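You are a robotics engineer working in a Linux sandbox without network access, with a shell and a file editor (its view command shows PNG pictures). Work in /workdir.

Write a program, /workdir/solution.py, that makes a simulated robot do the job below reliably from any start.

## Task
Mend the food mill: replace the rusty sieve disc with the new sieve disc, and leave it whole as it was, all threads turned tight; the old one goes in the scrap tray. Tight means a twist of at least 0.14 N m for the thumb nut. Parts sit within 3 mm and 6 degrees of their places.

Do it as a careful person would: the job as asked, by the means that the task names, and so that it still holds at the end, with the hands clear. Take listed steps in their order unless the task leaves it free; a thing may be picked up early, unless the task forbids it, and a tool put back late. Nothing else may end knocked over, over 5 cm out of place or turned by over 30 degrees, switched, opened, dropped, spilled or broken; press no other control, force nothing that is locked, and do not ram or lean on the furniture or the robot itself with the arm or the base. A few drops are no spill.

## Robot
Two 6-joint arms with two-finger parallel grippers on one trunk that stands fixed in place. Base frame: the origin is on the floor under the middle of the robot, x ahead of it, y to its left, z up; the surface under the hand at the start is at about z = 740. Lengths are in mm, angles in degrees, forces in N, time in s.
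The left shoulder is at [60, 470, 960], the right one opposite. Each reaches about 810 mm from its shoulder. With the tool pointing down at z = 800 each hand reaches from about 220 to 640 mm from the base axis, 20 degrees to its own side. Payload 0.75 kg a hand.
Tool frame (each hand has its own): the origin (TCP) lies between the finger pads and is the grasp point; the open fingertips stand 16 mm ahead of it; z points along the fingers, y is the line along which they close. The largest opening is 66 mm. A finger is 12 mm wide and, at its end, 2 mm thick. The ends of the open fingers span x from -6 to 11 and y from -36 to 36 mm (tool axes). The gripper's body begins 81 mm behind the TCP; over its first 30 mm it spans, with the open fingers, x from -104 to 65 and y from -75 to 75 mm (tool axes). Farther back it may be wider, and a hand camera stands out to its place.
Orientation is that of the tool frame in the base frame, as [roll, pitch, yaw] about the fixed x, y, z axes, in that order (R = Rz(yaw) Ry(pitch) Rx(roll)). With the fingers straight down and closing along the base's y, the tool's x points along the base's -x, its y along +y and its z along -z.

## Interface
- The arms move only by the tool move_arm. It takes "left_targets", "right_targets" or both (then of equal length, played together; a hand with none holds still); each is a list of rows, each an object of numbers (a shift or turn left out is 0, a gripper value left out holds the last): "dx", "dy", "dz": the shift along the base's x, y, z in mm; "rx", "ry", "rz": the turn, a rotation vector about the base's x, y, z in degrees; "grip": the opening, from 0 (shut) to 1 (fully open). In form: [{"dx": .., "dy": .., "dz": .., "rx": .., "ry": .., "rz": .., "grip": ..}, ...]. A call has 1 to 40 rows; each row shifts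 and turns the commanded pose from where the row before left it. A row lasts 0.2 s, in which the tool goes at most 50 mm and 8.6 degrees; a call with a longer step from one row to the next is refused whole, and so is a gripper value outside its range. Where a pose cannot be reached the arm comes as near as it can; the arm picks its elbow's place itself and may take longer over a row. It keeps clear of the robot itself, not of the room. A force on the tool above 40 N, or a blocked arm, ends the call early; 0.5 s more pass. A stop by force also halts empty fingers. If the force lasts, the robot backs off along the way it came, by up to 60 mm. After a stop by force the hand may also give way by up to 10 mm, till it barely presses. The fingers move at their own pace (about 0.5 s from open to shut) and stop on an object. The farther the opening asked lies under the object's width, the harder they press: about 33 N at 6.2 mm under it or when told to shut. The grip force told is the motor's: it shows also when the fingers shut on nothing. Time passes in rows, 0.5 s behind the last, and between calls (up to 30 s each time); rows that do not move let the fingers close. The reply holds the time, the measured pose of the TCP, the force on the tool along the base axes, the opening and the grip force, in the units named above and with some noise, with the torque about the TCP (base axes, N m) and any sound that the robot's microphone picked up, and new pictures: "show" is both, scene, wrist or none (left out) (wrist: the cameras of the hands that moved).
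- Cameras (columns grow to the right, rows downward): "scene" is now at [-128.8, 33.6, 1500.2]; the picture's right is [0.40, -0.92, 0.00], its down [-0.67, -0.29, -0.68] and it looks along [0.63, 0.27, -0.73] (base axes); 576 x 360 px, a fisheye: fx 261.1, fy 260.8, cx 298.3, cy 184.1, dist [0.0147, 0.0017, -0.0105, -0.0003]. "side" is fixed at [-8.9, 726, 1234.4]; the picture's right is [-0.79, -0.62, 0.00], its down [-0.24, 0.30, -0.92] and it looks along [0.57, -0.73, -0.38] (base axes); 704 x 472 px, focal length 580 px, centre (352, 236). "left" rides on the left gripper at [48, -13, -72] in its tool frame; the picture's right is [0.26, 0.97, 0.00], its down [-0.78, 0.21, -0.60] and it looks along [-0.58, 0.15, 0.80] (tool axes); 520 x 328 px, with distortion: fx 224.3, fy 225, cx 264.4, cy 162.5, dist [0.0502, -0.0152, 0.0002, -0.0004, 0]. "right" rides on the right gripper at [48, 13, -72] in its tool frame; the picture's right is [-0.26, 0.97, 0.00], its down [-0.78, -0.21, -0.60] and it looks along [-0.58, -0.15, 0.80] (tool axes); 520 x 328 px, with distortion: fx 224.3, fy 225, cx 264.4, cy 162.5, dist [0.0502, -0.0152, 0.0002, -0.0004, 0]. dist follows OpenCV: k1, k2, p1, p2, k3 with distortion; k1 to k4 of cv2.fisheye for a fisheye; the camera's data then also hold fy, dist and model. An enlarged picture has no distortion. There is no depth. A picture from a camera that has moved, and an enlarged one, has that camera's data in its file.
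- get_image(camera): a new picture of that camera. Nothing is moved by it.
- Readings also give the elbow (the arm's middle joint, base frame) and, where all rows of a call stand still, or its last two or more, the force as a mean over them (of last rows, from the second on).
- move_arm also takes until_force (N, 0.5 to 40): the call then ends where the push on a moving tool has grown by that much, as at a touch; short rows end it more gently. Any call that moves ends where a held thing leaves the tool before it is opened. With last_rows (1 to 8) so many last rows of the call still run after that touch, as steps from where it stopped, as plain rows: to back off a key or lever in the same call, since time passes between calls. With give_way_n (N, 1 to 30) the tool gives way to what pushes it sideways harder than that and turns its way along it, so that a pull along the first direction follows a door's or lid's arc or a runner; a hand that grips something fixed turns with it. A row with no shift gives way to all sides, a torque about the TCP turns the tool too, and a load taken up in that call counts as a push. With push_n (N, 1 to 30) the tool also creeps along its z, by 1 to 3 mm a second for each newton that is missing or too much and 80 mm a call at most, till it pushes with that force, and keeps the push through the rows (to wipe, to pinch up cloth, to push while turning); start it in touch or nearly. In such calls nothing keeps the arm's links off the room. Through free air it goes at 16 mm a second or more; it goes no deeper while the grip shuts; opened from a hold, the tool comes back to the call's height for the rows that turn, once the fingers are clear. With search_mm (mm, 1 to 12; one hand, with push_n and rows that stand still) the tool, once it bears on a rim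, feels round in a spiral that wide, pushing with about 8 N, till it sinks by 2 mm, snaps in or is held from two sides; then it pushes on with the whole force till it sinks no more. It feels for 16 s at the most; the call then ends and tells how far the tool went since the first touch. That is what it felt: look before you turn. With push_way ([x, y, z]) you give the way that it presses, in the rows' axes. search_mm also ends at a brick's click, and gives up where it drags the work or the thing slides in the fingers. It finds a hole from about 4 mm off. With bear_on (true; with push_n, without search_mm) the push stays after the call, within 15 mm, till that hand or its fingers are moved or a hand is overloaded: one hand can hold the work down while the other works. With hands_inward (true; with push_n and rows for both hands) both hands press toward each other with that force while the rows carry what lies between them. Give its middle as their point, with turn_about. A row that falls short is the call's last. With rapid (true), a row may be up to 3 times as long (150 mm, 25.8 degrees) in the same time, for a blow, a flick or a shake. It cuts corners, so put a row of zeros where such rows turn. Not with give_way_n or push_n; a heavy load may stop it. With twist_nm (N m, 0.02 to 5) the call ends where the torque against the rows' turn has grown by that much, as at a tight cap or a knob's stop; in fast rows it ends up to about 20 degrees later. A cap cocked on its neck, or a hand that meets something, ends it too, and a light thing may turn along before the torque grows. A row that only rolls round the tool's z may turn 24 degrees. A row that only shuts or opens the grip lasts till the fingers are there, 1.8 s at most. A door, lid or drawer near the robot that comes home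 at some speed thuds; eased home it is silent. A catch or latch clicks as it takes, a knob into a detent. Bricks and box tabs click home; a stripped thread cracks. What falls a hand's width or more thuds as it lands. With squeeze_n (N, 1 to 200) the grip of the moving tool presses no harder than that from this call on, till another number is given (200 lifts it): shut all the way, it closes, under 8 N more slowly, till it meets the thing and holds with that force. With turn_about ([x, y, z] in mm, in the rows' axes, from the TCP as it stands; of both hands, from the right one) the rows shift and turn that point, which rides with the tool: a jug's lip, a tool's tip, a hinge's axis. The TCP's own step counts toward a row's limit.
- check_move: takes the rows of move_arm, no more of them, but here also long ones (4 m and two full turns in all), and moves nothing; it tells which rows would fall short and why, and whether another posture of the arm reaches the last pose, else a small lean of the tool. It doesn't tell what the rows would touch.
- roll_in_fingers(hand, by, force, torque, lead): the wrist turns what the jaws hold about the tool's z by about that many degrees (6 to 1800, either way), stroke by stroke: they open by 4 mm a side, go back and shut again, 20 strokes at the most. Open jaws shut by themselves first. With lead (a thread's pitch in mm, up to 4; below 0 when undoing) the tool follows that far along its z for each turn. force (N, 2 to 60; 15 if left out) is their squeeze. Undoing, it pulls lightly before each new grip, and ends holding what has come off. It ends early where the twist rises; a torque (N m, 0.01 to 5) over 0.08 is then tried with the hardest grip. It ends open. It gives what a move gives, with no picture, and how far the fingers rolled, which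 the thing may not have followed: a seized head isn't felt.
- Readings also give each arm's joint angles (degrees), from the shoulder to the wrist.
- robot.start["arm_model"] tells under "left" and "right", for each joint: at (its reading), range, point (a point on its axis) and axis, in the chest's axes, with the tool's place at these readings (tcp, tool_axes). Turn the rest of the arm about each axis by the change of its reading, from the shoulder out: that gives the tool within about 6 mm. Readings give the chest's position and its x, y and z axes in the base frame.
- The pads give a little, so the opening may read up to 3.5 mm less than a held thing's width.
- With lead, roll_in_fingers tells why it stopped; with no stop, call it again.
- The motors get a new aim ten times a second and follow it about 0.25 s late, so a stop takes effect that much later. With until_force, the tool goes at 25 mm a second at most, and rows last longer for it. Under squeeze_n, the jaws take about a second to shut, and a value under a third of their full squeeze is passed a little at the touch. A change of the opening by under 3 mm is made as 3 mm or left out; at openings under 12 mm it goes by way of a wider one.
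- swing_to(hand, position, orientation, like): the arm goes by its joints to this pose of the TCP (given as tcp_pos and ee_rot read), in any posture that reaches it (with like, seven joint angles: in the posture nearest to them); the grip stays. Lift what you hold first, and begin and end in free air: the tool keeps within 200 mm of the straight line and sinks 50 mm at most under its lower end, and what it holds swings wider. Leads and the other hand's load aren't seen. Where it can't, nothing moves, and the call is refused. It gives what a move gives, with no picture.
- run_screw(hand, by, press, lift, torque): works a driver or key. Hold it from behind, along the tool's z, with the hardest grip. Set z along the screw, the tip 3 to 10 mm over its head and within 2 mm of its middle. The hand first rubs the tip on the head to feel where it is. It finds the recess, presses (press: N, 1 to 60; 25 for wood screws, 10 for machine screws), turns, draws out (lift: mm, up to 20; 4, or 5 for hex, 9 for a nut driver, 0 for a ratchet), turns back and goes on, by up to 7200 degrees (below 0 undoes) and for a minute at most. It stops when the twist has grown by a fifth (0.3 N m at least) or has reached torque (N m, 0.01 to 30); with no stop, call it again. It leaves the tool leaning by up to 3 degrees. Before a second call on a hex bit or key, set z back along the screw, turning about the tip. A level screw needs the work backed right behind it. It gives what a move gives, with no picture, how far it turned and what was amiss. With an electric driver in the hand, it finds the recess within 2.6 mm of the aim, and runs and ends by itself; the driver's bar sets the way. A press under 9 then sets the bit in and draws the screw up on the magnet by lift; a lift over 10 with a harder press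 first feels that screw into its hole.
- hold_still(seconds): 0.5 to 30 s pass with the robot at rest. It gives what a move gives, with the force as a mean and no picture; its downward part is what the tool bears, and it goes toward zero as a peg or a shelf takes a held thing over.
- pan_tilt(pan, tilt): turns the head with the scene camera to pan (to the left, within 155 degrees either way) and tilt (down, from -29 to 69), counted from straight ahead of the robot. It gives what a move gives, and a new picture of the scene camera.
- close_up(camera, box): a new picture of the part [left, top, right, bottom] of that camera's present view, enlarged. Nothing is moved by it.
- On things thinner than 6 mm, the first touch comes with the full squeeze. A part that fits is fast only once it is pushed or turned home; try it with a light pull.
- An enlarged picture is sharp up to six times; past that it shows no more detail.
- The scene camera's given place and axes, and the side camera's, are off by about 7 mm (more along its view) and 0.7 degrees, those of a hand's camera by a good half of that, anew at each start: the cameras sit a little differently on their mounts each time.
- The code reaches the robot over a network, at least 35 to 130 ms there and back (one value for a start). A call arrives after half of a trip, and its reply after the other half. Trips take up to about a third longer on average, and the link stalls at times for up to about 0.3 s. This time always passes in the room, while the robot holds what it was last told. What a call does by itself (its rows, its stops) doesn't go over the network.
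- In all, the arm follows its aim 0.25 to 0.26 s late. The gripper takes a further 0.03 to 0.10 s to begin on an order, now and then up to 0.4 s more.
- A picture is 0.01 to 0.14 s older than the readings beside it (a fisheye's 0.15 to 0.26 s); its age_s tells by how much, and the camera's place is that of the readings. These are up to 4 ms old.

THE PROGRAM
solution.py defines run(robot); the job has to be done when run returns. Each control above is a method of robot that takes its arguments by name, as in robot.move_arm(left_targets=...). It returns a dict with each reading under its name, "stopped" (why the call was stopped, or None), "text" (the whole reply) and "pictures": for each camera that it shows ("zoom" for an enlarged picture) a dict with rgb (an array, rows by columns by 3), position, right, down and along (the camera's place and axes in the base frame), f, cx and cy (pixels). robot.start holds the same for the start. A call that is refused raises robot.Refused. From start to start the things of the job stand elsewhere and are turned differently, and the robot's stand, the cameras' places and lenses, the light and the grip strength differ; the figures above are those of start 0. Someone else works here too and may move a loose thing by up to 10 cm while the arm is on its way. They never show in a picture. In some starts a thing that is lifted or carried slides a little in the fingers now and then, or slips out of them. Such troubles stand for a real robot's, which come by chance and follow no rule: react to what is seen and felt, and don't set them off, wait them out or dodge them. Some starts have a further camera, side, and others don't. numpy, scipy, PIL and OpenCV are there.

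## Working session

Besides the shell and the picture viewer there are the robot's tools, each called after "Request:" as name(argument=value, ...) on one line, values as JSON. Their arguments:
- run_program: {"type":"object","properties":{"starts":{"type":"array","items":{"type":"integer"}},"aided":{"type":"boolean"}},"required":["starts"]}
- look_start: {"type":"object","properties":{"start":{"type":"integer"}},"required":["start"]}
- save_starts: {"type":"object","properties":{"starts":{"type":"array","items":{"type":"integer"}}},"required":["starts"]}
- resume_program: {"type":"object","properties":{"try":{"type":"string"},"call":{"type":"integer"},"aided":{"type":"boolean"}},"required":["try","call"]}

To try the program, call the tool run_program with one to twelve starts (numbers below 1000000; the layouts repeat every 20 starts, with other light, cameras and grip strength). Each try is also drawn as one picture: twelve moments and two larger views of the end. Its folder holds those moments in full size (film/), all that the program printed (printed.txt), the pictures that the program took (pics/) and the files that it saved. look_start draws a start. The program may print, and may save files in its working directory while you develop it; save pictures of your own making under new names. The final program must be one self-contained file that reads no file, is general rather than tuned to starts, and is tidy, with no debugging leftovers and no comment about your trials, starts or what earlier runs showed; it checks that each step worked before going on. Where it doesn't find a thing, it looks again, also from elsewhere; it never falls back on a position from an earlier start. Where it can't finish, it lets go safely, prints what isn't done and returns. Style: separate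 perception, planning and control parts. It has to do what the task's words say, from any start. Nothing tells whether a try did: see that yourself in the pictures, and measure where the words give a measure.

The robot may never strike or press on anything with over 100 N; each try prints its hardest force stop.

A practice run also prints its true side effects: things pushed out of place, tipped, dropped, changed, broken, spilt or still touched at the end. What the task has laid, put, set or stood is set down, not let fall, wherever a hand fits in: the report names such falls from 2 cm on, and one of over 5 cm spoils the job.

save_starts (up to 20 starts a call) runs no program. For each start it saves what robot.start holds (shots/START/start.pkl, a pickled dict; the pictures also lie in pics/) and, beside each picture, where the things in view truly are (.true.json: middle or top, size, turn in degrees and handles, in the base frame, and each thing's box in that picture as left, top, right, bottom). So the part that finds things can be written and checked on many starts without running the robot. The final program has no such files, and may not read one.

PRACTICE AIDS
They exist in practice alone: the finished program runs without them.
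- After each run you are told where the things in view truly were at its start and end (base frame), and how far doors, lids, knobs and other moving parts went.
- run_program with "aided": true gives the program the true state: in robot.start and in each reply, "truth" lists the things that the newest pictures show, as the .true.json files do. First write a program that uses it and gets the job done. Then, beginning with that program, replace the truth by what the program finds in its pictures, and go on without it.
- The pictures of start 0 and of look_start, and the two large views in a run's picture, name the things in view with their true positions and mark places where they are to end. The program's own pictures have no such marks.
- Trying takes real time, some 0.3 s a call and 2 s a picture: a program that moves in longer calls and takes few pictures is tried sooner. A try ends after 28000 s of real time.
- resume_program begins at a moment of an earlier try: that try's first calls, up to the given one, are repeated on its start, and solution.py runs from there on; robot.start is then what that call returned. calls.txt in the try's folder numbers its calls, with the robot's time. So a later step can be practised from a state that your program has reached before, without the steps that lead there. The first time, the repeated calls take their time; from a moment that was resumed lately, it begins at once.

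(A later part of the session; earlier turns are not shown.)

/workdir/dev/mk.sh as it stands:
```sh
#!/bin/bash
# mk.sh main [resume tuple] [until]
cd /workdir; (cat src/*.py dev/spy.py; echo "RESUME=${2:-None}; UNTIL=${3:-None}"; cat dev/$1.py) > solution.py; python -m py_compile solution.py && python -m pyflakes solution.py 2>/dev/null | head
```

```bash
cd /workdir; cat src/k_job.py src/l_run.py src/i_hand.py; cat dev/spy.py
```

```text
# =============================================================================
# The job
# =============================================================================

class Job:
    """The steps of mending the mill. What is due follows from where the things are."""

    MOST_STEPS = 70
    MOST_FAULTS = 4
    MOST_MISHAPS = 10

    def __init__(self, robot):
        self.robot, self.scene = robot, Scene()
        self.team = Team(robot, self.scene)
        self.eyes = Eyes(robot, self.team, self.scene)
        self.handler = Handler(self.team, self.eyes, self.scene)
        self.driver = NutDriver(self.team, self.eyes, self.scene)
        self.surveyed = self.scrapped = self.checked = False

    def due(self):
        """The steps that are left, in their order: (words, function, arguments)."""
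        scene = self.scene
        mended = self.scrapped and not scene.old.in_mill
        steps = [(not self.surveyed, "find the things", self.survey)]
        steps += [(thing.missing, f"find the {thing.name}", self.recover, thing) for thing in scene.things]
        steps += [(part.astray, f"take the {part.name} out of the bowl", self.rescue, part) for part in scene.parts]
        steps += [(scene.old.in_mill and part.in_mill, f"take off the {part.name}", self.remove, part)
                  for part in scene.parts[:1:-1]]
        steps += [(not mended, "put the rusty disc in the scrap tray", self.scrap)]
        steps += [(not (mended and scene.seated(part)) or self.team.holder(part),
                   f"put on the {part.name}", self.install, part) for part in scene.parts[1:]]
        steps += [(not self.driver.tight, "turn the thumb nut tight", self.tighten),
                  (not self.checked, "check the mill", self.check)]
        return [step[1:] for step in steps if step[0]]

    def mend(self):
        """Does what is due until nothing is. What moves or slips is looked for and taken up again."""
        faults = 0
        for _ in range(self.MOST_STEPS):
            if not self.due():
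                return self.team.rest()
            _, step, *things = self.due()[0]
            try:
                step(*things)
            except Lost as lost:
                lost.thing.missing = True
                lost.thing.mishaps += 3 if isinstance(lost, Stuck) else 1
                if lost.thing.mishaps > self.MOST_MISHAPS:
                    raise
            except (Trouble, self.robot.Refused):
                faults += 1
                if faults == self.MOST_FAULTS:
                    raise
                self.empty_hands()
                for thing in (self.scene.bowl, *things):
                    thing.missing = self.surveyed
        raise Trouble("too much went wrong")

    def survey(self):
        self.eyes.survey()
        self.surveyed = True

    def take(self, part, choose):
        """The arm that holds a part; if none does, the one that a function chooses picks it up."""
        if self.team.holder(part):
            return self.team.holder(part)
        for _ in range(6):
            if lean_of(part.pose) < UPRIGHT:
                arm, grasp = choose(part)
                self.handler.pick(arm, part, grasp)
                return arm
            if not self.set_up(part):
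                break
        raise Trouble(f"the {part.name} has fallen so that it can't be set up")

    def set_up(self, part):
        """Takes a fallen part out of the bowl, or turns it toward upright; False if no hand can."""
        arms = {arm.chain: arm for arm in self.team.nearest_first(part.pose[:3, 3]) if not arm.load}
        plan = righting(list(arms), self.scene, self.team.things(part), part)
        if not plan:
            return False
        chain, grasp, place = plan
        self.handler.pick(arms[chain], part, grasp)
        self.handler.put_down(arms[chain], place)
        if not self.eyes.inspect(part):
            raise Lost(part)
        return True

    def easiest(self, part, first=None):
        """An arm and a grasp for an upright part."""
        for arm in sorted(self.team.arms, key=lambda arm: arm is not first):
            options = grasps_for(arm.chain, self.team.things(part), part, standing(part), way_out(self.scene, part))
            if options:
                return arm, options[0][1]
        raise Trouble(f"the {part.name} is out of reach")

    def for_seat(self, part, at):
        """An arm and a grasp that take a part at a pose and also seat it, or None."""
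        for arm in self.team.arms:
            grasp = grasp_for_seat(arm.chain, self.team.things(part), self.scene, part, at)
            if grasp is not None:
                return arm, grasp

    def lay_aside(self, arm, near, suits=lambda at: True):
        part = arm.load
        at = next(filter(suits, places_for(arm.chain, self.scene, self.team.things(), part, arm.grasp, near)), None)
        if at is None:
            raise Trouble(f"there is no room for the {part.name}")
        self.handler.put_down(arm, at)

    def remove(self, part):
        """Takes the topmost part off the spindle and lays it beside the mill."""
        if part is self.scene.nut:
            self.driver.unscrew()
        arm = self.take(part, lambda part: self.easiest(part, self.driver.arm if part is self.scene.nut else None))
        self.lay_aside(arm, self.scene.bowl.pose[:3, 3] + (0, 200 * np.sign(arm.chain.shoulder[1]), 0))

    def scrap(self):
        """Puts the rusty disc in the tray; it goes by way of the bench if it has to change hands."""
        scene, team, old = self.scene, self.team, self.scene.old
        bearer = team.nearest_first(scene.tray.pose[:3, 3])[0]
        arm = self.take(old, lambda part: self.easiest(part, bearer))
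        space = team.things()
        value, at = max(((worth(arm.chain, space, old, at, arm.grasp, HOVER), at)
                         for at in alike_poses(old, raised(scene.tray.pose, TRAY_FLOOR))), key=lambda entry: entry[0])
        if value < 0:
            other = team.other(arm)
            self.lay_aside(arm, MIDWAY, lambda at: np.linalg.norm((at[:3, 3] - other.chain.shoulder)[:2]) < 660
                           and grasps_for(other.chain, space, old, at, HOVER))
            return team.retire(arm)
        self.handler.put_down(arm, at, scene.tray)
        self.handler.locate(arm, old, 5)
        self.scrapped = np.abs(carry(inverse(scene.tray.pose), old.pose[:3, 3])).max() < 20

    def install(self, part):
        """Puts a part on the spindle; first somewhere else, if the hand that can take it can't seat it."""
        scene = self.scene
        if self.uncover(part):
            return
        arm = self.take(part, lambda part: self.for_seat(part, standing(part)) or self.easiest(part))
        value, at = best_seat(arm.chain, self.team.things(), scene, part, arm.grasp, -GIVE)
        if value < 0:
            return self.lay_aside(arm, MIDWAY, lambda at: self.for_seat(part, at))
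        part.yaw_in_mill = yaw_of(inverse(scene.bowl.pose) @ at)
        self.handler.thread_on(arm)
        self.handler.withdraw(arm, part)
        self.handler.locate(arm, part, 3)

    def tighten(self):
        """Screws the nut on; one that doesn't get tight on its seat is taken off again."""
        self.driver.screw_on()
        if not self.driver.tight:
            self.remove(self.scene.nut)

    def check(self):
        """Looks the mill over. A crank that the nut has dragged along is turned back, and the nut tried again."""
        scene = self.scene
        for _ in range(14):
            views = self.eyes.confirm(scene.bowl)
            scene.crank.pose, _ = scene.fit_on_spindle(scene.crank, views)
            twist = scene.off_seat(scene.crank)[3]
            if abs(twist) < 3:
                break
            self.driver.tight = False
            self.handler.swing_crank(twist)
        for part in (scene.bridge, scene.crank, scene.nut):
            if not scene.refit(part, views, freedom(1.5, 6, 3, 4), least=0.25):
                raise Lost(part)
        self.checked = self.driver.tight and all(map(scene.seated, scene.parts[1:]))

    def uncover(self, part):
        """Takes off the topmost part that lies over this one; False if there is none."""
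        above = [other for other in self.scene.parts if other.in_mill and other.seat > part.seat]
        if above:
            self.remove(above[-1])
        return bool(above)

    def recover(self, thing):
        """Finds a thing again. A part that is nowhere to be seen may lie in the bowl, under the others."""
        self.clear_hands()
        if not thing.seat:
            self.eyes.confirm(thing)
        elif not self.eyes.find(thing):
            thing.pose = None
            if not self.uncover(self.scene.old):
                raise Trouble(f"the {thing.name} is nowhere to be seen")
            return
        thing.missing = False

    def rescue(self, part):
        """Gets a part out of the bowl, or else takes off what is in the way."""
        if not self.set_up(part):
            part.missing = True
            if not self.uncover(self.scene.old):
                raise Trouble(f"the {part.name} has fallen so that it can't be taken")

    def clear_hands(self):
        """Takes the hands, with what they hold, away from whatever they are near."""
        for arm in self.team.arms:
            if self.team.things().room(arm.bodies(arm.tool)) < 15:
                arm.relax()
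                if arm.load:
                    self.handler.lift(arm)
                else:
                    arm.grip(max(arm.opening, self.scene.bridge.width + 10))
                    arm.follow(straight(arm.chain, arm.q, HOVER * UP))

    def empty_hands(self):
        """Sets down what the hands hold, and takes them away."""
        self.clear_hands()
        for arm in self.team.arms:
            if arm.load:
                self.lay_aside(arm, arm.tool[:3, 3])
        self.team.rest()


def run(robot):
    job = Job(robot)
    try:
        job.mend()
    except (Trouble, robot.Refused) as trouble:
        left = [words for words, *_ in job.due()] or ["take the hands to their rest"]
        print(f"Stopped: {trouble}. Not done: {'; '.join(left)}.")
        try:
            job.empty_hands()
        except (Trouble, robot.Refused) as further:
            print(f"The hands could not be cleared: {further}.")


# =============================================================================
# Control: taking, leaving and seating parts
# =============================================================================

class Handler:
    """Moves parts between the mill and the bench, guided by the cameras."""

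    def __init__(self, team, eyes, scene):
        self.team, self.eyes, self.scene = team, eyes, scene

    def hover_over(self, part):
        """How far over its grasp a hand can safely look at a part."""
        if part.in_mill:
            return max(HOVER, TIP + 22 - part.seat - part.grip)
        return max(HOVER + 15, way_out(self.scene, part))

    def locate(self, arm, part, shift):
        """Sees from where the hand is just where a part lies."""
        scene = self.scene
        if part.in_mill or part.astray:
            view = self.eyes.look(arm, scene.bowl.outline, 0)
            self.scene.follow_mill([view], shift)
            found = part.astray or scene.refit(part, [view], freedom(1.5, 8, 3, 4), least=0.25)
        else:
            found = scene.refit(part, [self.eyes.look(arm, part.outline, shift + 5)], freedom(shift, 6, 2))
        if not found:
            raise Lost(part)

    def pick(self, arm, part, grasp):
        """Takes a part by its hub and lifts it clear."""
        arm.focus = PAD
        self.team.travel(arm, arm.chain.posture(raised(standing(part) @ grasp, self.hover_over(part))))
        self.locate(arm, part, 8)
        arm.grip(part.width + SPARE)
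        arm.slide(raised(standing(part) @ grasp, 24), 15, across=1.5, height=3, angle=1.5)
        self.locate(arm, part, 3)
        arm.slide(raised(standing(part) @ grasp, 8), 8, across=1.0, height=3, angle=1.0)
        if arm.slide(standing(part) @ grasp, 8) > 4 or abs(arm.grip(0) - part.width + 1.5) > 3:
            raise Lost(part)
        arm.load, arm.grasp = part, grasp
        self.lift(arm)

    def lift(self, arm):
        """Draws the held part straight up, off the spindle or the bench; leaves it if it sticks."""
        part, start = arm.load, arm.tool
        height = max(way_out(self.scene, part), 5)
        for rise_to in np.linspace(min(9, height / 2), height, int(height / 25) + 2):
            arm.follow(arm.line(raised(start, rise_to), 6), free=False)
            if arm.force[2] < -4:
                arm.lower(start, past=0)
                self.withdraw(arm, part)
                raise Stuck(part)
        self.feel_grip(arm)
        if part.in_mill and way_out(self.scene, part) > 5:
            arm.follow(straight(arm.chain, arm.q, way_out(self.scene, part) * UP))
        part.in_mill = part.astray = False

    def withdraw(self, arm, part):
        """Opens the fingers and takes them up, away from a part."""
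        arm.load = None
        arm.grip(part.width + SPARE)
        arm.follow(straight(arm.chain, arm.q, self.hover_over(part) * UP))

    def feel_grip(self, arm):
        """Looks how the held part sits in the fingers."""
        view = self.eyes.look(arm, arm.load.outline, 15)
        return self.eyes.check_grip(arm, [view]) or self.eyes.check_grip(arm, [view], 2.0)

    def put_down(self, arm, at, into=None):
        """Sets the held part down at a pose, which may be inside some thing, and lets go."""
        part = arm.load
        self.team.travel(arm, arm.chain.posture(raised(at @ arm.grasp, HOVER)))
        self.feel_grip(arm)
        if into and not self.scene.refit(into, [self.eyes.look(arm, into.outline)], freedom(8, 4), least=0.25):
            raise Lost(into)
        arm.focus = inverse(arm.grasp)[:3, 3]
        arm.slide(raised(at @ arm.grasp, 12), 10, across=2, height=3, angle=1)
        arm.lower(at @ arm.grasp)
        self.withdraw(arm, part)
        part.pose = pose((*part.pose[:2, 3], at[2, 3]), at[:3, :3])

    def align(self, arm, watcher, goal, height):
        """Brings the held part in line with the spindle, at a height over its seat."""
        part = arm.load
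        for _ in range(4):
            views = [self.eyes.look(arm, np.vstack([self.scene.bowl.outline, part.outline]), 0)]
            views += [self.eyes.watch(watcher, part)] if watcher else []
            self.scene.follow_mill(views, 3)
            if not (self.eyes.check_grip(arm, views, 0.5) or self.eyes.check_grip(arm, views, 1.5)):
                raise Trouble(f"the {part.name} can't be seen in the fingers")
            arm.focus = carry(inverse(arm.grasp), (0, 0, part.bore))
            error = arm.error(goal(height))
            if np.linalg.norm(error[:2]) < 0.5 and np.linalg.norm(error[3:]) < 1.0:
                break
            arm.settle(goal(height), across=0.4, height=2.5, angle=0.6)
            if np.linalg.norm(error[:2]) < 1.5 and np.linalg.norm(error[3:]) < 2.0:
                break

    def thread_on(self, arm):
        """Lowers the held part over the spindle onto its seat."""
        part = arm.load

        def goal(height):
            return raised(self.scene.seat(part), height) @ arm.grasp

        self.team.travel(arm, arm.chain.posture(goal(lift_for(part))))
        self.feel_grip(arm)
        gates, setbacks = list(part.gates), 0
        arm.slide(goal(lift_for(part)), 10, across=1.5, height=3, angle=1.5)
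        height, watcher = lift_for(part), self.eyes.post(arm)
        while True:
            self.align(arm, watcher, goal, height)
            gates = [gate for gate in gates if gate + 8 < height]
            stop = gates[0] + 5 if gates else part.rest
            part.in_mill = stop < part.gates[0]
            left = arm.lower(goal(stop), past=0 if gates else 6)
            if left < 3 and not gates:
                return
            setbacks += left >= 3
            if setbacks > 6:
                raise Trouble(f"the {part.name} doesn't go onto its seat")
            height = stop + left + (6 if left >= 3 else 0)
            if left >= 3:
                arm.follow(arm.line(goal(height), 6), free=False)

    def swing_crank(self, twist):
        """Turns the crank back by a twist, or some of it: the fingers shut gently round where its knob belongs."""
        scene, crank = self.scene, self.scene.crank
        goal = scene.seat(crank) @ upright(0, 0, 0, twist - np.clip(twist, -14, 14))
        space = self.team.things(crank)
        for arm in self.team.nearest_first(goal[:3, 3]):
            tools = [goal @ grasp_at(KNOB, azimuth, tilt) for azimuth in (0, 180) for tilt in (0, 15, -15, 30)]
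            tools = [tool for tool in tools
                     if ease(arm.chain, tool, raised(tool, 35)) > 0 and space.room(hand_at(tool, OPEN)) > 3]
            if tools:
                arm.focus = PAD
                self.team.travel(arm, arm.chain.posture(raised(tools[0], 35)))
                arm.grip(OPEN)
                arm.slide(tools[0], 8, across=0.6, height=3, angle=1.5)
                arm.grip(KNOB_WIDTH, 3)
                arm.grip(KNOB_WIDTH + SPARE)
                arm.follow(straight(arm.chain, arm.q, 35 * UP))
                return
        raise Trouble("the crank's knob is out of reach")


# ---------------------------------------------------------------- development only
import resource, pickle, time as _time, os, traceback
np.set_printoptions(precision=2,suppress=True,linewidth=220)
LOG=open('log.txt','w'); DEPTH=[0]; SAVED=[]; CALLS=[0]; TRUTH={}; T0=_time.time(); JOB=[None]
def P(*a): print('%4d %s'%(CALLS[0],'  '*DEPTH[0]),*a,file=LOG,flush=True)
def brief(x):
    if isinstance(x,Thing): return x.name
    if isinstance(x,Arm): return x.side
    if isinstance(x,Exception): return type(x).__name__+' '+str(x)
    if isinstance(x,View): return 'V%s'%getattr(x,'n','?')
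    if isinstance(x,np.ndarray) and x.shape==(4,4): return '<%.1f %.1f %.1f y%.1f l%.1f>'%(*x[:3,3],yaw_of(x),lean_of(x))
    if isinstance(x,np.ndarray): return str(x) if x.size<8 else 'arr'
    if isinstance(x,(list,tuple)): return '['+','.join(brief(i) for i in x[:5])+']'
    if isinstance(x,(float,np.floating)): return '%.2f'%x
    if isinstance(x,(int,str,bool,np.bool_,np.integer)) or x is None: return str(x)
    return type(x).__name__
def spy(cls,*names,after=None,quiet=False):
    for name in names:
        def make(f,name):
            def g(self,*a,**k):
                head='%s(%s)'%(name,', '.join(brief(x) for x in ([self] if isinstance(self,Arm) else [])+list(a)))
                if not quiet: P(head)
                DEPTH[0]+=1
                try: r=f(self,*a,**k)
                except Exception as e:
                    DEPTH[0]-=1; P('!!',name,type(e).__name__,brief(list(e.args))); raise
                DEPTH[0]-=1
                extra=after(self,*a) if after else ''
                if quiet: P(head,'->',brief(r),extra)
                elif r is not None or extra: P('=',name,brief(r),extra)
                return r
            return g
        if hasattr(cls,name): setattr(cls,name,make(getattr(cls,name),name))
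def stow(v):
    if v.rgb is not None:
        v.png=cv2.imencode('.jpg',np.ascontiguousarray(v.rgb),[cv2.IMWRITE_JPEG_QUALITY,97,cv2.IMWRITE_JPEG_SAMPLING_FACTOR,cv2.IMWRITE_JPEG_SAMPLING_FACTOR_444])[1]; v.rgb=v.tensor=None
_init=View.__init__
def _vinit(self,picture):
    _init(self,picture)
    if picture.get('_new'):
        picture['_new']=False; self.n=len(SAVED); self.call=CALLS[0]; SAVED.append(self)
        if len(SAVED)>8: SAVED[-9].tensor=None
        if len(SAVED)>32: stow(SAVED[-33])
View.__init__=_vinit
_fit=fit; LAST=[None]
def fit(shape,guess,views,steps,others=(),tries=2):
    r=_fit(shape,guess,views,steps,others,tries); LAST[0]=(difference(guess,r[0]),r[1])
    name=[t.name for t in JOB[0].scene.things if t.shape is shape] if JOB[0] else []
    if name and QUIET[0]==0:
        for v in views: v.__dict__.setdefault('fits',{})[name[0]]=(guess,r[0],r[1],steps,[([t.name for t in JOB[0].scene.things if t.shape is o[0]][0],o[1]) for o in others])
    return r
QUIET=[0]
class Robot:
    def __init__(self,robot): self.robot=robot; self.start=robot.start; self.Refused=robot.Refused
    def __getattr__(self,name):
        f=getattr(self.robot,name)
        def g(**k):
            CALLS[0]+=1; r=f(**k)
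            for p in (r.get('pictures') or {}).values(): p['_new']=True
            for t in r.get('truth') or []: TRUTH.setdefault(t['name'],{}).update(t,call=CALLS[0])
            if r.get('stopped'): P('STOP',name,r['stopped'])
            if 'out of reach' in r.get('text',''): P('SHORT',[l for l in r['text'].split('\n') if 'out of reach' in l])
            if r.get('sound'): P('SOUND',r['sound'])
            return r
        return g
def tell(*names):
    out=[]
    for n,t in TRUTH.items():
        if any(k in n for k in names) and t['call']>CALLS[0]-12: out.append('%s %s y%s t%s'%(n.split()[-1] if 'rusty' not in n else 'rusty',[int(v) for v in t.get('centre') or t.get('top')],t.get('yaw'),t.get('tilt')))
    return ' T: '+'; '.join(out) if out else ''
def save_views():
    out=[]
    for v in SAVED:
        stow(v); d={k:x for k,x in v.__dict__.items() if k not in('hands','tensor','rgb')}; d['hand_poses']=[t for _,t in v.hands]; out.append(d)
    pickle.dump(out,open('views.pkl','wb'))
STATES={}
def checkpoint(job,name):
    STATES[CALLS[0]]=dict(name=name,things={t.name:{k:v for k,v in t.__dict__.items() if k in('pose','in_mill','yaw_in_mill','missing','astray')} for t in job.scene.things},job=(job.surveyed,job.scrapped,job.checked,job.driver.tight),
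        arms=[dict(chain=dict(a.chain.__dict__),aim=a.aim.copy(),q=a.q.copy(),opening=a.opening,trim=a.trim.copy(),bias=a.bias.copy(),grasp=a.grasp,load=a.load and a.load.name) for a in job.team.arms])
    pickle.dump(STATES,open('states.pkl','wb')); P('CHECKPOINT',name,'%.0fs'%(_time.time()-T0),'%dMB'%(resource.getrusage(0).ru_maxrss/1024))
def restore(robot,run,call):
    s=int(run.split('start')[1]); st=pickle.load(open('/workdir/shots/%d/start.pkl'%(s%20),'rb')); state=pickle.load(open('/workdir/runs/%s/states.pkl'%run,'rb'))[call]
    CALLS[0]=call; r=robot.hold_still(seconds=.5); st.update({k:v for k,v in r.items() if k not in('pictures','chest position','chest axes')})
    st['pictures']={c:robot.get_image(camera=c)['pictures'][c] for c in('left','right')}
    robot.start=st; job=Job(robot); by={t.name:t for t in job.scene.things}
    for n,d in state['things'].items(): by[n].__dict__.update(d)
    job.surveyed,job.scrapped,job.checked,job.driver.tight=state.get('job',(True,False,False,False))
    for a,d in zip(job.team.arms,state['arms']):
        a.chain.__dict__.update(d['chain']); a.aim,a.trim,a.bias,a.grasp=d['aim'],d['trim'],d['bias'],d['grasp']; a.load=by.get(d['load']); a.take(r)
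    return job
def guarded(f):
    try: f()
    except Exception: P(traceback.format_exc()); print(traceback.format_exc()[-600:])
    finally: save_views(); P('END %.0fs'%(_time.time()-T0))
TURN=NutDriver.turn_to
spy(Scene,'refit',quiet=True,after=lambda s,t,*a:'s%.2f d%s %s'%(LAST[0][1],LAST[0][0],brief(t.pose)))
spy(Scene,'anchor',quiet=True,after=lambda s,*a:'s%.2f d%s'%(LAST[0][1],LAST[0][0][:3]))
spy(Eyes,'survey','calibrate','inspect','find','post','peer','on_spindle')
spy(Scene,"sightings","fit_on_spindle","search_bowl","identify",quiet=True)
spy(Arm,'grip','press','lower',quiet=True,after=lambda s,*a:'F%s'%s.force)
spy(Arm,'settle',quiet=True,after=lambda s,t,*a:str(s.error(t)))
_cal=calibrate
def calibrate(chains,views):
    r=_cal(chains,views); P('calibrated',len(views),r,*[c.errors for c in chains.values()]); return r
spy(Handler,'swing_crank','pick','put_down','align','thread_on','locate','feel_grip',after=lambda s,*a:'')
spy(Handler,'withdraw','lift',quiet=True,after=lambda s,arm,*a:'F%s'%arm.force)
spy(NutDriver,'unscrew','approach','screw_on','creep')
spy(NutDriver,'turn_to',quiet=True,after=lambda s,*a:'az%.1f F%s Tz%.2f'%(s.azimuth,s.arm.force,s.arm.torque[2]))
spy(NutDriver,'measure',quiet=True,after=lambda s,*a:tell('bowl','nut','crank'))
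spy(Job,'recover','set_up','rescue','check','tighten','uncover','empty_hands','clear_hands')
spy(Job,'take','lay_aside','scrap','remove','install',after=lambda s,*a:tell(*([a[0].name.split()[-1]] if a and isinstance(a[0],Thing) else []),'bowl'))
_recover=Job.recover
def recover(self,thing):
    _recover(self,thing); P('FOUND',thing.name,brief(thing.pose),'mid',None if thing.pose is None else carry(thing.pose,(thing.shape.corners.min(0)+thing.shape.corners.max(0))/2),'astray',thing.astray,'in_mill',thing.in_mill,tell(thing.name.split()[0] if 'new' not in thing.name else 'sieve','bowl'))
Job.recover=recover
def verbose():
    _send=Arm.send
    def send(self,rows,**o):
        a0=self.q; r=_send(self,rows,**o)
        P('send',self.side,len(rows),'q',self.q.round(1),'res',self.aim_for(self.q)-self.aim,'trim',self.trim,'F',self.force,'T',self.torque,[l for l in self.reply['text'].split('\n') if 'short' in l or 'reach' in l or 'near' in l]); return r
    Arm.send=send

def stepwise(job,until=None):
    due=job.due; last=[None]
    def d():
        r=due(); name=r[0][0] if r else 'end'
        if last[0]!=CALLS[0]:
            last[0]=CALLS[0]; checkpoint(job,'next: '+name)
            if job.surveyed: P('SEATS',{p.name:np.round(job.scene.off_seat(p),1).tolist() for p in job.scene.parts if p.in_mill and p.pose is not None})
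        return [] if until and until in name else r
    job.due=d
    try: job.mend(); print('DONE',{t.name:t.mishaps for t in job.scene.things if t.mishaps})
    except (Trouble,job.robot.Refused) as e:
        job.due=due; print('FAILED',e,[w for w,*_ in job.due()]); P('FAILED',e); checkpoint(job,'failed'); P(traceback.format_exc()); job.empty_hands()
```

```bash
cd /workdir; bash dev/mk.sh m_job; wc -l solution.py
```

```text
2567 solution.py
```

Request:
run_program(starts=[52,46,43,48,49,53,54,55], aided=true)

```text
start 52: the program ran to its end; ended at 1538 s after 784 calls; force stops 0; side effects: none; picture: runs/041_start52/film.png
truly, at the start (base frame, mm): food mill bowl middle [342.0, -88.0, 821.0], turned -76.0 degrees; sieve disc middle [408.0, -370.0, 753.0], turned 19.0 degrees; mill paddle middle [352.0, -145.0, 821.0], turned -76.0 degrees; mill bridge middle [349.0, -134.0, 843.0], turned -76.0 degrees; mill crank middle [337.0, -159.0, 883.0], turned -116.0 degrees; thumb nut middle [349.0, -134.0, 894.0], turned -76.0 degrees; rusty sieve disc middle [349.0, -134.0, 786.0], turned -76.0 degrees; scrap tray top [425.0, 195.0, 744.0], turned -90.0 degrees; leaflet middle [659.0, -172.0, 873.0], turned -88.0 degrees; scrap tray middle [425.0, 195.0, 752.0], turned -90.0 degrees
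truly, at the end (base frame, mm): food mill bowl middle [341.0, -94.0, 821.0], turned -79.0 degrees; sieve disc middle [346.0, -140.0, 786.0], turned 72.0 degrees; mill paddle middle [349.0, -151.0, 821.0], turned -77.0 degrees; mill bridge middle [346.0, -141.0, 843.0], turned -79.0 degrees; mill crank middle [333.0, -166.0, 883.0], turned -118.0 degrees; thumb nut middle [346.0, -140.0, 894.0], turned -71.0 degrees; rusty sieve disc middle [425.0, 192.0, 757.0], turned 86.0 degrees; scrap tray top [425.0, 195.0, 744.0], turned -90.0 degrees; scrap tray middle [425.0, 195.0, 752.0], turned -90.0 degrees
DONE {'new disc': 1}

start 46: the program ran to its end; ended at 1446 s after 802 calls; force stops 0; side effects: none; picture: runs/041_start46/film.png
truly, at the start (base frame, mm): food mill bowl middle [354.0, -102.0, 821.0], turned -61.0 degrees; sieve disc middle [320.0, -451.0, 753.0], turned -137.0 degrees; mill paddle middle [379.0, -155.0, 821.0], turned -61.0 degrees; mill bridge middle [373.0, -144.0, 843.0], turned -61.0 degrees; mill crank middle [368.0, -172.0, 883.0], turned -101.0 degrees; thumb nut middle [373.0, -144.0, 894.0], turned -61.0 degrees; rusty sieve disc middle [373.0, -144.0, 786.0], turned -61.0 degrees; scrap tray top [425.0, 195.0, 744.0], turned -90.0 degrees; scrap tray middle [425.0, 195.0, 752.0], turned -90.0 degrees
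truly, at the end (base frame, mm): food mill bowl middle [354.0, -104.0, 821.0], turned -62.0 degrees; sieve disc middle [373.0, -147.0, 786.0], turned 109.0 degrees; mill paddle middle [378.0, -157.0, 821.0], turned -62.0 degrees; mill bridge middle [372.0, -147.0, 843.0], turned -62.0 degrees; mill crank middle [367.0, -175.0, 883.0], turned -102.0 degrees; thumb nut middle [372.0, -147.0, 894.0], turned -7.0 degrees; rusty sieve disc middle [427.0, 194.0, 757.0], turned 130.0 degrees; scrap tray top [425.0, 195.0, 744.0], turned -90.0 degrees; scrap tray middle [425.0, 195.0, 752.0], turned -90.0 degrees
DONE {'rusty disc': 1}

start 43: the program ran to its end; ended at 2162 s after 1210 calls; force stops 0; side effects: none; picture: runs/041_start43/film.png
truly, at the start (base frame, mm): food mill bowl middle [392.0, -95.0, 821.0], turned -116.0 degrees; sieve disc middle [369.0, -344.0, 753.0], turned -85.0 degrees; mill paddle middle [363.0, -145.0, 821.0], turned -116.0 degrees; mill bridge middle [368.0, -135.0, 843.0], turned -116.0 degrees; mill crank middle [342.0, -147.0, 883.0], turned -156.0 degrees; thumb nut middle [368.0, -135.0, 894.0], turned -116.0 degrees; rusty sieve disc middle [368.0, -135.0, 786.0], turned -116.0 degrees; scrap tray top [525.0, 195.0, 744.0], turned -90.0 degrees; leaflet middle [687.0, -173.0, 873.0], turned -91.0 degrees; scrap tray middle [525.0, 195.0, 752.0], turned -90.0 degrees
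truly, at the end (base frame, mm): food mill bowl middle [390.0, -126.0, 821.0], turned -128.0 degrees; sieve disc middle [359.0, -159.0, 786.0], turned -83.0 degrees; mill paddle middle [351.0, -168.0, 821.0], turned -130.0 degrees; mill bridge middle [359.0, -159.0, 843.0], turned -128.0 degrees; mill crank middle [331.0, -166.0, 883.0], turned -168.0 degrees; thumb nut middle [358.0, -160.0, 894.0], turned -76.0 degrees; rusty sieve disc middle [527.0, 193.0, 757.0], turned -141.0 degrees; scrap tray top [525.0, 195.0, 744.0], turned -90.0 degrees; scrap tray middle [525.0, 195.0, 752.0], turned -90.0 degrees
DONE {}

start 48: the program ran to its end; ended at 1423 s after 773 calls; force stops 0; side effects: none; picture: runs/041_start48/film.png
truly, at the start (base frame, mm): food mill bowl middle [366.0, -112.0, 821.0], turned -82.0 degrees; sieve disc middle [295.0, -369.0, 753.0], turned -27.0 degrees; mill paddle middle [370.0, -170.0, 821.0], turned -82.0 degrees; mill bridge middle [368.0, -158.0, 843.0], turned -82.0 degrees; mill crank middle [353.0, -183.0, 883.0], turned -122.0 degrees; thumb nut middle [368.0, -158.0, 894.0], turned -82.0 degrees; rusty sieve disc middle [368.0, -158.0, 786.0], turned -82.0 degrees; scrap tray top [475.0, 195.0, 744.0], turned -90.0 degrees; scrap tray middle [475.0, 195.0, 752.0], turned -90.0 degrees
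truly, at the end (base frame, mm): food mill bowl middle [365.0, -115.0, 821.0], turned -83.0 degrees; sieve disc middle [368.0, -161.0, 786.0], turned 165.0 degrees; mill paddle middle [370.0, -172.0, 821.0], turned -80.0 degrees; mill bridge middle [367.0, -160.0, 843.0], turned -83.0 degrees; mill crank middle [353.0, -186.0, 883.0], turned -121.0 degrees; thumb nut middle [368.0, -161.0, 894.0], turned 4.0 degrees; rusty sieve disc middle [478.0, 193.0, 757.0], turned 13.0 degrees; scrap tray top [475.0, 195.0, 744.0], turned -90.0 degrees; scrap tray middle [475.0, 195.0, 752.0], turned -90.0 degrees
DONE {}

start 49: the program ran to its end; ended at 1844 s after 988 calls; force stops 0; side effects: none; picture: runs/041_start49/film.png
truly, at the start (base frame, mm): food mill bowl middle [413.0, 56.0, 821.0], turned -91.0 degrees; sieve disc middle [423.0, -216.0, 753.0], turned 178.0 degrees; mill paddle middle [408.0, -2.0, 821.0], turned -91.0 degrees; mill bridge middle [408.0, 9.0, 843.0], turned -91.0 degrees; mill crank middle [390.0, -12.0, 883.0], turned -131.0 degrees; thumb nut middle [408.0, 9.0, 894.0], turned -91.0 degrees; rusty sieve disc middle [408.0, 9.0, 786.0], turned -91.0 degrees; scrap tray top [425.0, 295.0, 744.0], turned -90.0 degrees; leaflet middle [664.0, 68.0, 873.0], turned -85.0 degrees; scrap tray middle [425.0, 295.0, 752.0], turned -90.0 degrees
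truly, at the end (base frame, mm): food mill bowl middle [396.0, 29.0, 821.0], turned -106.0 degrees; sieve disc middle [380.0, -14.0, 786.0], turned -89.0 degrees; mill paddle middle [376.0, -25.0, 821.0], turned -107.0 degrees; mill bridge middle [379.0, -14.0, 843.0], turned -106.0 degrees; mill crank middle [356.0, -31.0, 883.0], turned -146.0 degrees; thumb nut middle [379.0, -15.0, 894.0], turned 103.0 degrees; rusty sieve disc middle [425.0, 297.0, 757.0], turned 142.0 degrees; scrap tray top [425.0, 295.0, 744.0], turned -90.0 degrees; scrap tray middle [425.0, 295.0, 752.0], turned -90.0 degrees
DONE {'bridge': 1, 'thumb nut': 4}

start 53: the program ran to its end; ended at 1473 s after 813 calls; force stops 0; side effects: none; picture: runs/041_start53/film.png
truly, at the start (base frame, mm): food mill bowl middle [421.0, -58.0, 821.0], turned -93.0 degrees; sieve disc middle [334.0, -361.0, 753.0], turned -35.0 degrees; mill paddle middle [414.0, -116.0, 821.0], turned -93.0 degrees; mill bridge middle [415.0, -105.0, 843.0], turned -93.0 degrees; mill crank middle [395.0, -126.0, 883.0], turned -133.0 degrees; thumb nut middle [415.0, -105.0, 894.0], turned -93.0 degrees; rusty sieve disc middle [415.0, -105.0, 786.0], turned -93.0 degrees; scrap tray top [425.0, 195.0, 744.0], turned -90.0 degrees; scrap tray middle [425.0, 195.0, 752.0], turned -90.0 degrees; leaflet middle [676.0, -83.0, 873.0], turned -88.0 degrees
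truly, at the end (base frame, mm): food mill bowl middle [416.0, -72.0, 821.0], turned -98.0 degrees; sieve disc middle [406.0, -117.0, 786.0], turned -167.0 degrees; mill paddle middle [405.0, -129.0, 821.0], turned -96.0 degrees; mill bridge middle [406.0, -117.0, 843.0], turned -98.0 degrees; mill crank middle [385.0, -137.0, 883.0], turned -137.0 degrees; thumb nut middle [406.0, -117.0, 894.0], turned 55.0 degrees; rusty sieve disc middle [427.0, 194.0, 757.0], turned -117.0 degrees; scrap tray top [425.0, 195.0, 744.0], turned -90.0 degrees; scrap tray middle [425.0, 195.0, 752.0], turned -90.0 degrees
DONE {'rusty disc': 1}

start 54: the program ran to its end; ended at 1476 s after 820 calls; force stops 0; side effects: none; picture: runs/041_start54/film.png
truly, at the start (base frame, mm): food mill bowl middle [437.0, -36.0, 821.0], turned -104.0 degrees; sieve disc middle [412.0, -328.0, 753.0], turned -178.0 degrees; mill paddle middle [419.0, -91.0, 821.0], turned -104.0 degrees; mill bridge middle [422.0, -80.0, 843.0], turned -104.0 degrees; mill crank middle [399.0, -97.0, 883.0], turned -143.0 degrees; thumb nut middle [422.0, -80.0, 894.0], turned -104.0 degrees; rusty sieve disc middle [422.0, -80.0, 786.0], turned -104.0 degrees; scrap tray top [475.0, 245.0, 744.0], turned -90.0 degrees; scrap tray middle [475.0, 245.0, 752.0], turned -90.0 degrees; leaflet middle [714.0, -39.0, 873.0], turned -99.0 degrees
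truly, at the end (base frame, mm): food mill bowl middle [438.0, -47.0, 821.0], turned -110.0 degrees; sieve disc middle [419.0, -89.0, 786.0], turned -67.0 degrees; mill paddle middle [415.0, -101.0, 821.0], turned -109.0 degrees; mill bridge middle [418.0, -89.0, 843.0], turned -110.0 degrees; mill crank middle [394.0, -105.0, 883.0], turned -149.0 degrees; thumb nut middle [418.0, -90.0, 894.0], turned 125.0 degrees; rusty sieve disc middle [477.0, 244.0, 757.0], turned -11.0 degrees; scrap tray top [475.0, 245.0, 744.0], turned -90.0 degrees; scrap tray middle [475.0, 245.0, 752.0], turned -90.0 degrees
DONE {}

start 55: the program ran to its end; ended at 1615 s after 875 calls; force stops 0; side effects: none; picture: runs/041_start55/film.png
truly, at the start (base frame, mm): food mill bowl middle [364.0, -108.0, 821.0], turned -88.0 degrees; sieve disc middle [301.0, -399.0, 753.0], turned -35.0 degrees; mill paddle middle [363.0, -166.0, 821.0], turned -88.0 degrees; mill bridge middle [362.0, -154.0, 843.0], turned -88.0 degrees; mill crank middle [345.0, -177.0, 883.0], turned -127.0 degrees; thumb nut middle [362.0, -154.0, 894.0], turned -88.0 degrees; rusty sieve disc middle [362.0, -154.0, 786.0], turned -88.0 degrees; scrap tray top [475.0, 195.0, 744.0], turned -90.0 degrees; scrap tray middle [475.0, 195.0, 752.0], turned -90.0 degrees; leaflet middle [628.0, -137.0, 873.0], turned -94.0 degrees
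truly, at the end (base frame, mm): food mill bowl middle [361.0, -112.0, 821.0], turned -89.0 degrees; sieve disc middle [359.0, -158.0, 786.0], turned 16.0 degrees; mill paddle middle [359.0, -170.0, 821.0], turned -89.0 degrees; mill bridge middle [358.0, -158.0, 843.0], turned -89.0 degrees; mill crank middle [340.0, -181.0, 883.0], turned -130.0 degrees; thumb nut middle [358.0, -159.0, 894.0], turned 60.0 degrees; rusty sieve disc middle [477.0, 194.0, 757.0], turned 176.0 degrees; scrap tray top [476.0, 195.0, 744.0], turned -90.0 degrees; scrap tray middle [476.0, 195.0, 752.0], turned -90.0 degrees
DONE {'crank': 1}
```

```bash
cd /workdir/dev; python sm.py 041
```

```text
041_start43 picks {'thu': 4, 'cra': 3, 'bri': 2, 'pad': 2, 'rus': 2, 'new': 1} aligns {'new': 3, 'pad': 3, 'bri': 3, 'cra': 6, 'thu': 9} nopost 0 tilt 0 
    [] 
    weak [] slid [] unsettled []
041_start46 picks {'thu': 2, 'cra': 2, 'bri': 2, 'pad': 2, 'rus': 3, 'new': 1} aligns {'new': 3, 'pad': 3, 'bri': 3, 'cra': 4, 'thu': 2} nopost 0 tilt 0 
    ['314:pick:Lost:rusty disc'] 
    weak [] slid ['208:crank'] unsettled ['314', '602']
041_start48 picks {'thu': 2, 'cra': 2, 'bri': 2, 'pad': 2, 'rus': 2, 'new': 1} aligns {'new': 3, 'pad': 3, 'bri': 3, 'cra': 3, 'thu': 2} nopost 0 tilt 0 
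    [] 
    weak [] slid [] unsettled []
041_start49 picks {'thu': 3, 'cra': 2, 'bri': 3, 'pad': 2, 'rus': 1, 'new': 1} aligns {'new': 3, 'pad': 3, 'bri': 3, 'cra': 3, 'thu': 2} nopost 0 tilt 0 
    ['261:lift:Stuck:thumb nut', '611:left', '611:thread_on:Dropped:bridge', '787:torque', '837:measure:Lost:thumb nut'] 
    weak ['837:food m:0.34'] slid [] unsettled ['147']
041_start52 picks {'thu': 2, 'cra': 2, 'bri': 2, 'pad': 2, 'rus': 2, 'new': 2} aligns {'new': 3, 'pad': 3, 'bri': 3, 'cra': 3, 'thu': 2} nopost 0 tilt 0 
    ['326:locate:Lost:new disc'] 
    weak [] slid [] unsettled []
041_start53 picks {'thu': 2, 'cra': 2, 'bri': 2, 'pad': 2, 'rus': 3, 'new': 1} aligns {'new': 3, 'pad': 3, 'bri': 3, 'cra': 3, 'thu': 2} nopost 0 tilt 0 
    ['328:locate:Lost:rusty disc'] 
    weak ['396:food m:0.38'] slid ['311:rusty '] unsettled []
041_start54 picks {'thu': 2, 'cra': 2, 'bri': 2, 'pad': 2, 'rus': 1, 'new': 1} aligns {'new': 3, 'pad': 3, 'bri': 3, 'cra': 3, 'thu': 2} nopost 0 tilt 0 
    [] 
    weak [] slid [] unsettled []
041_start55 picks {'thu': 2, 'cra': 3, 'bri': 2, 'pad': 3, 'rus': 2, 'new': 1} aligns {'new': 3, 'pad': 6, 'bri': 3, 'cra': 3, 'thu': 2} nopost 0 tilt 0 
    ['581:locate:Lost:crank'] 
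    weak [] slid [] unsettled []
```

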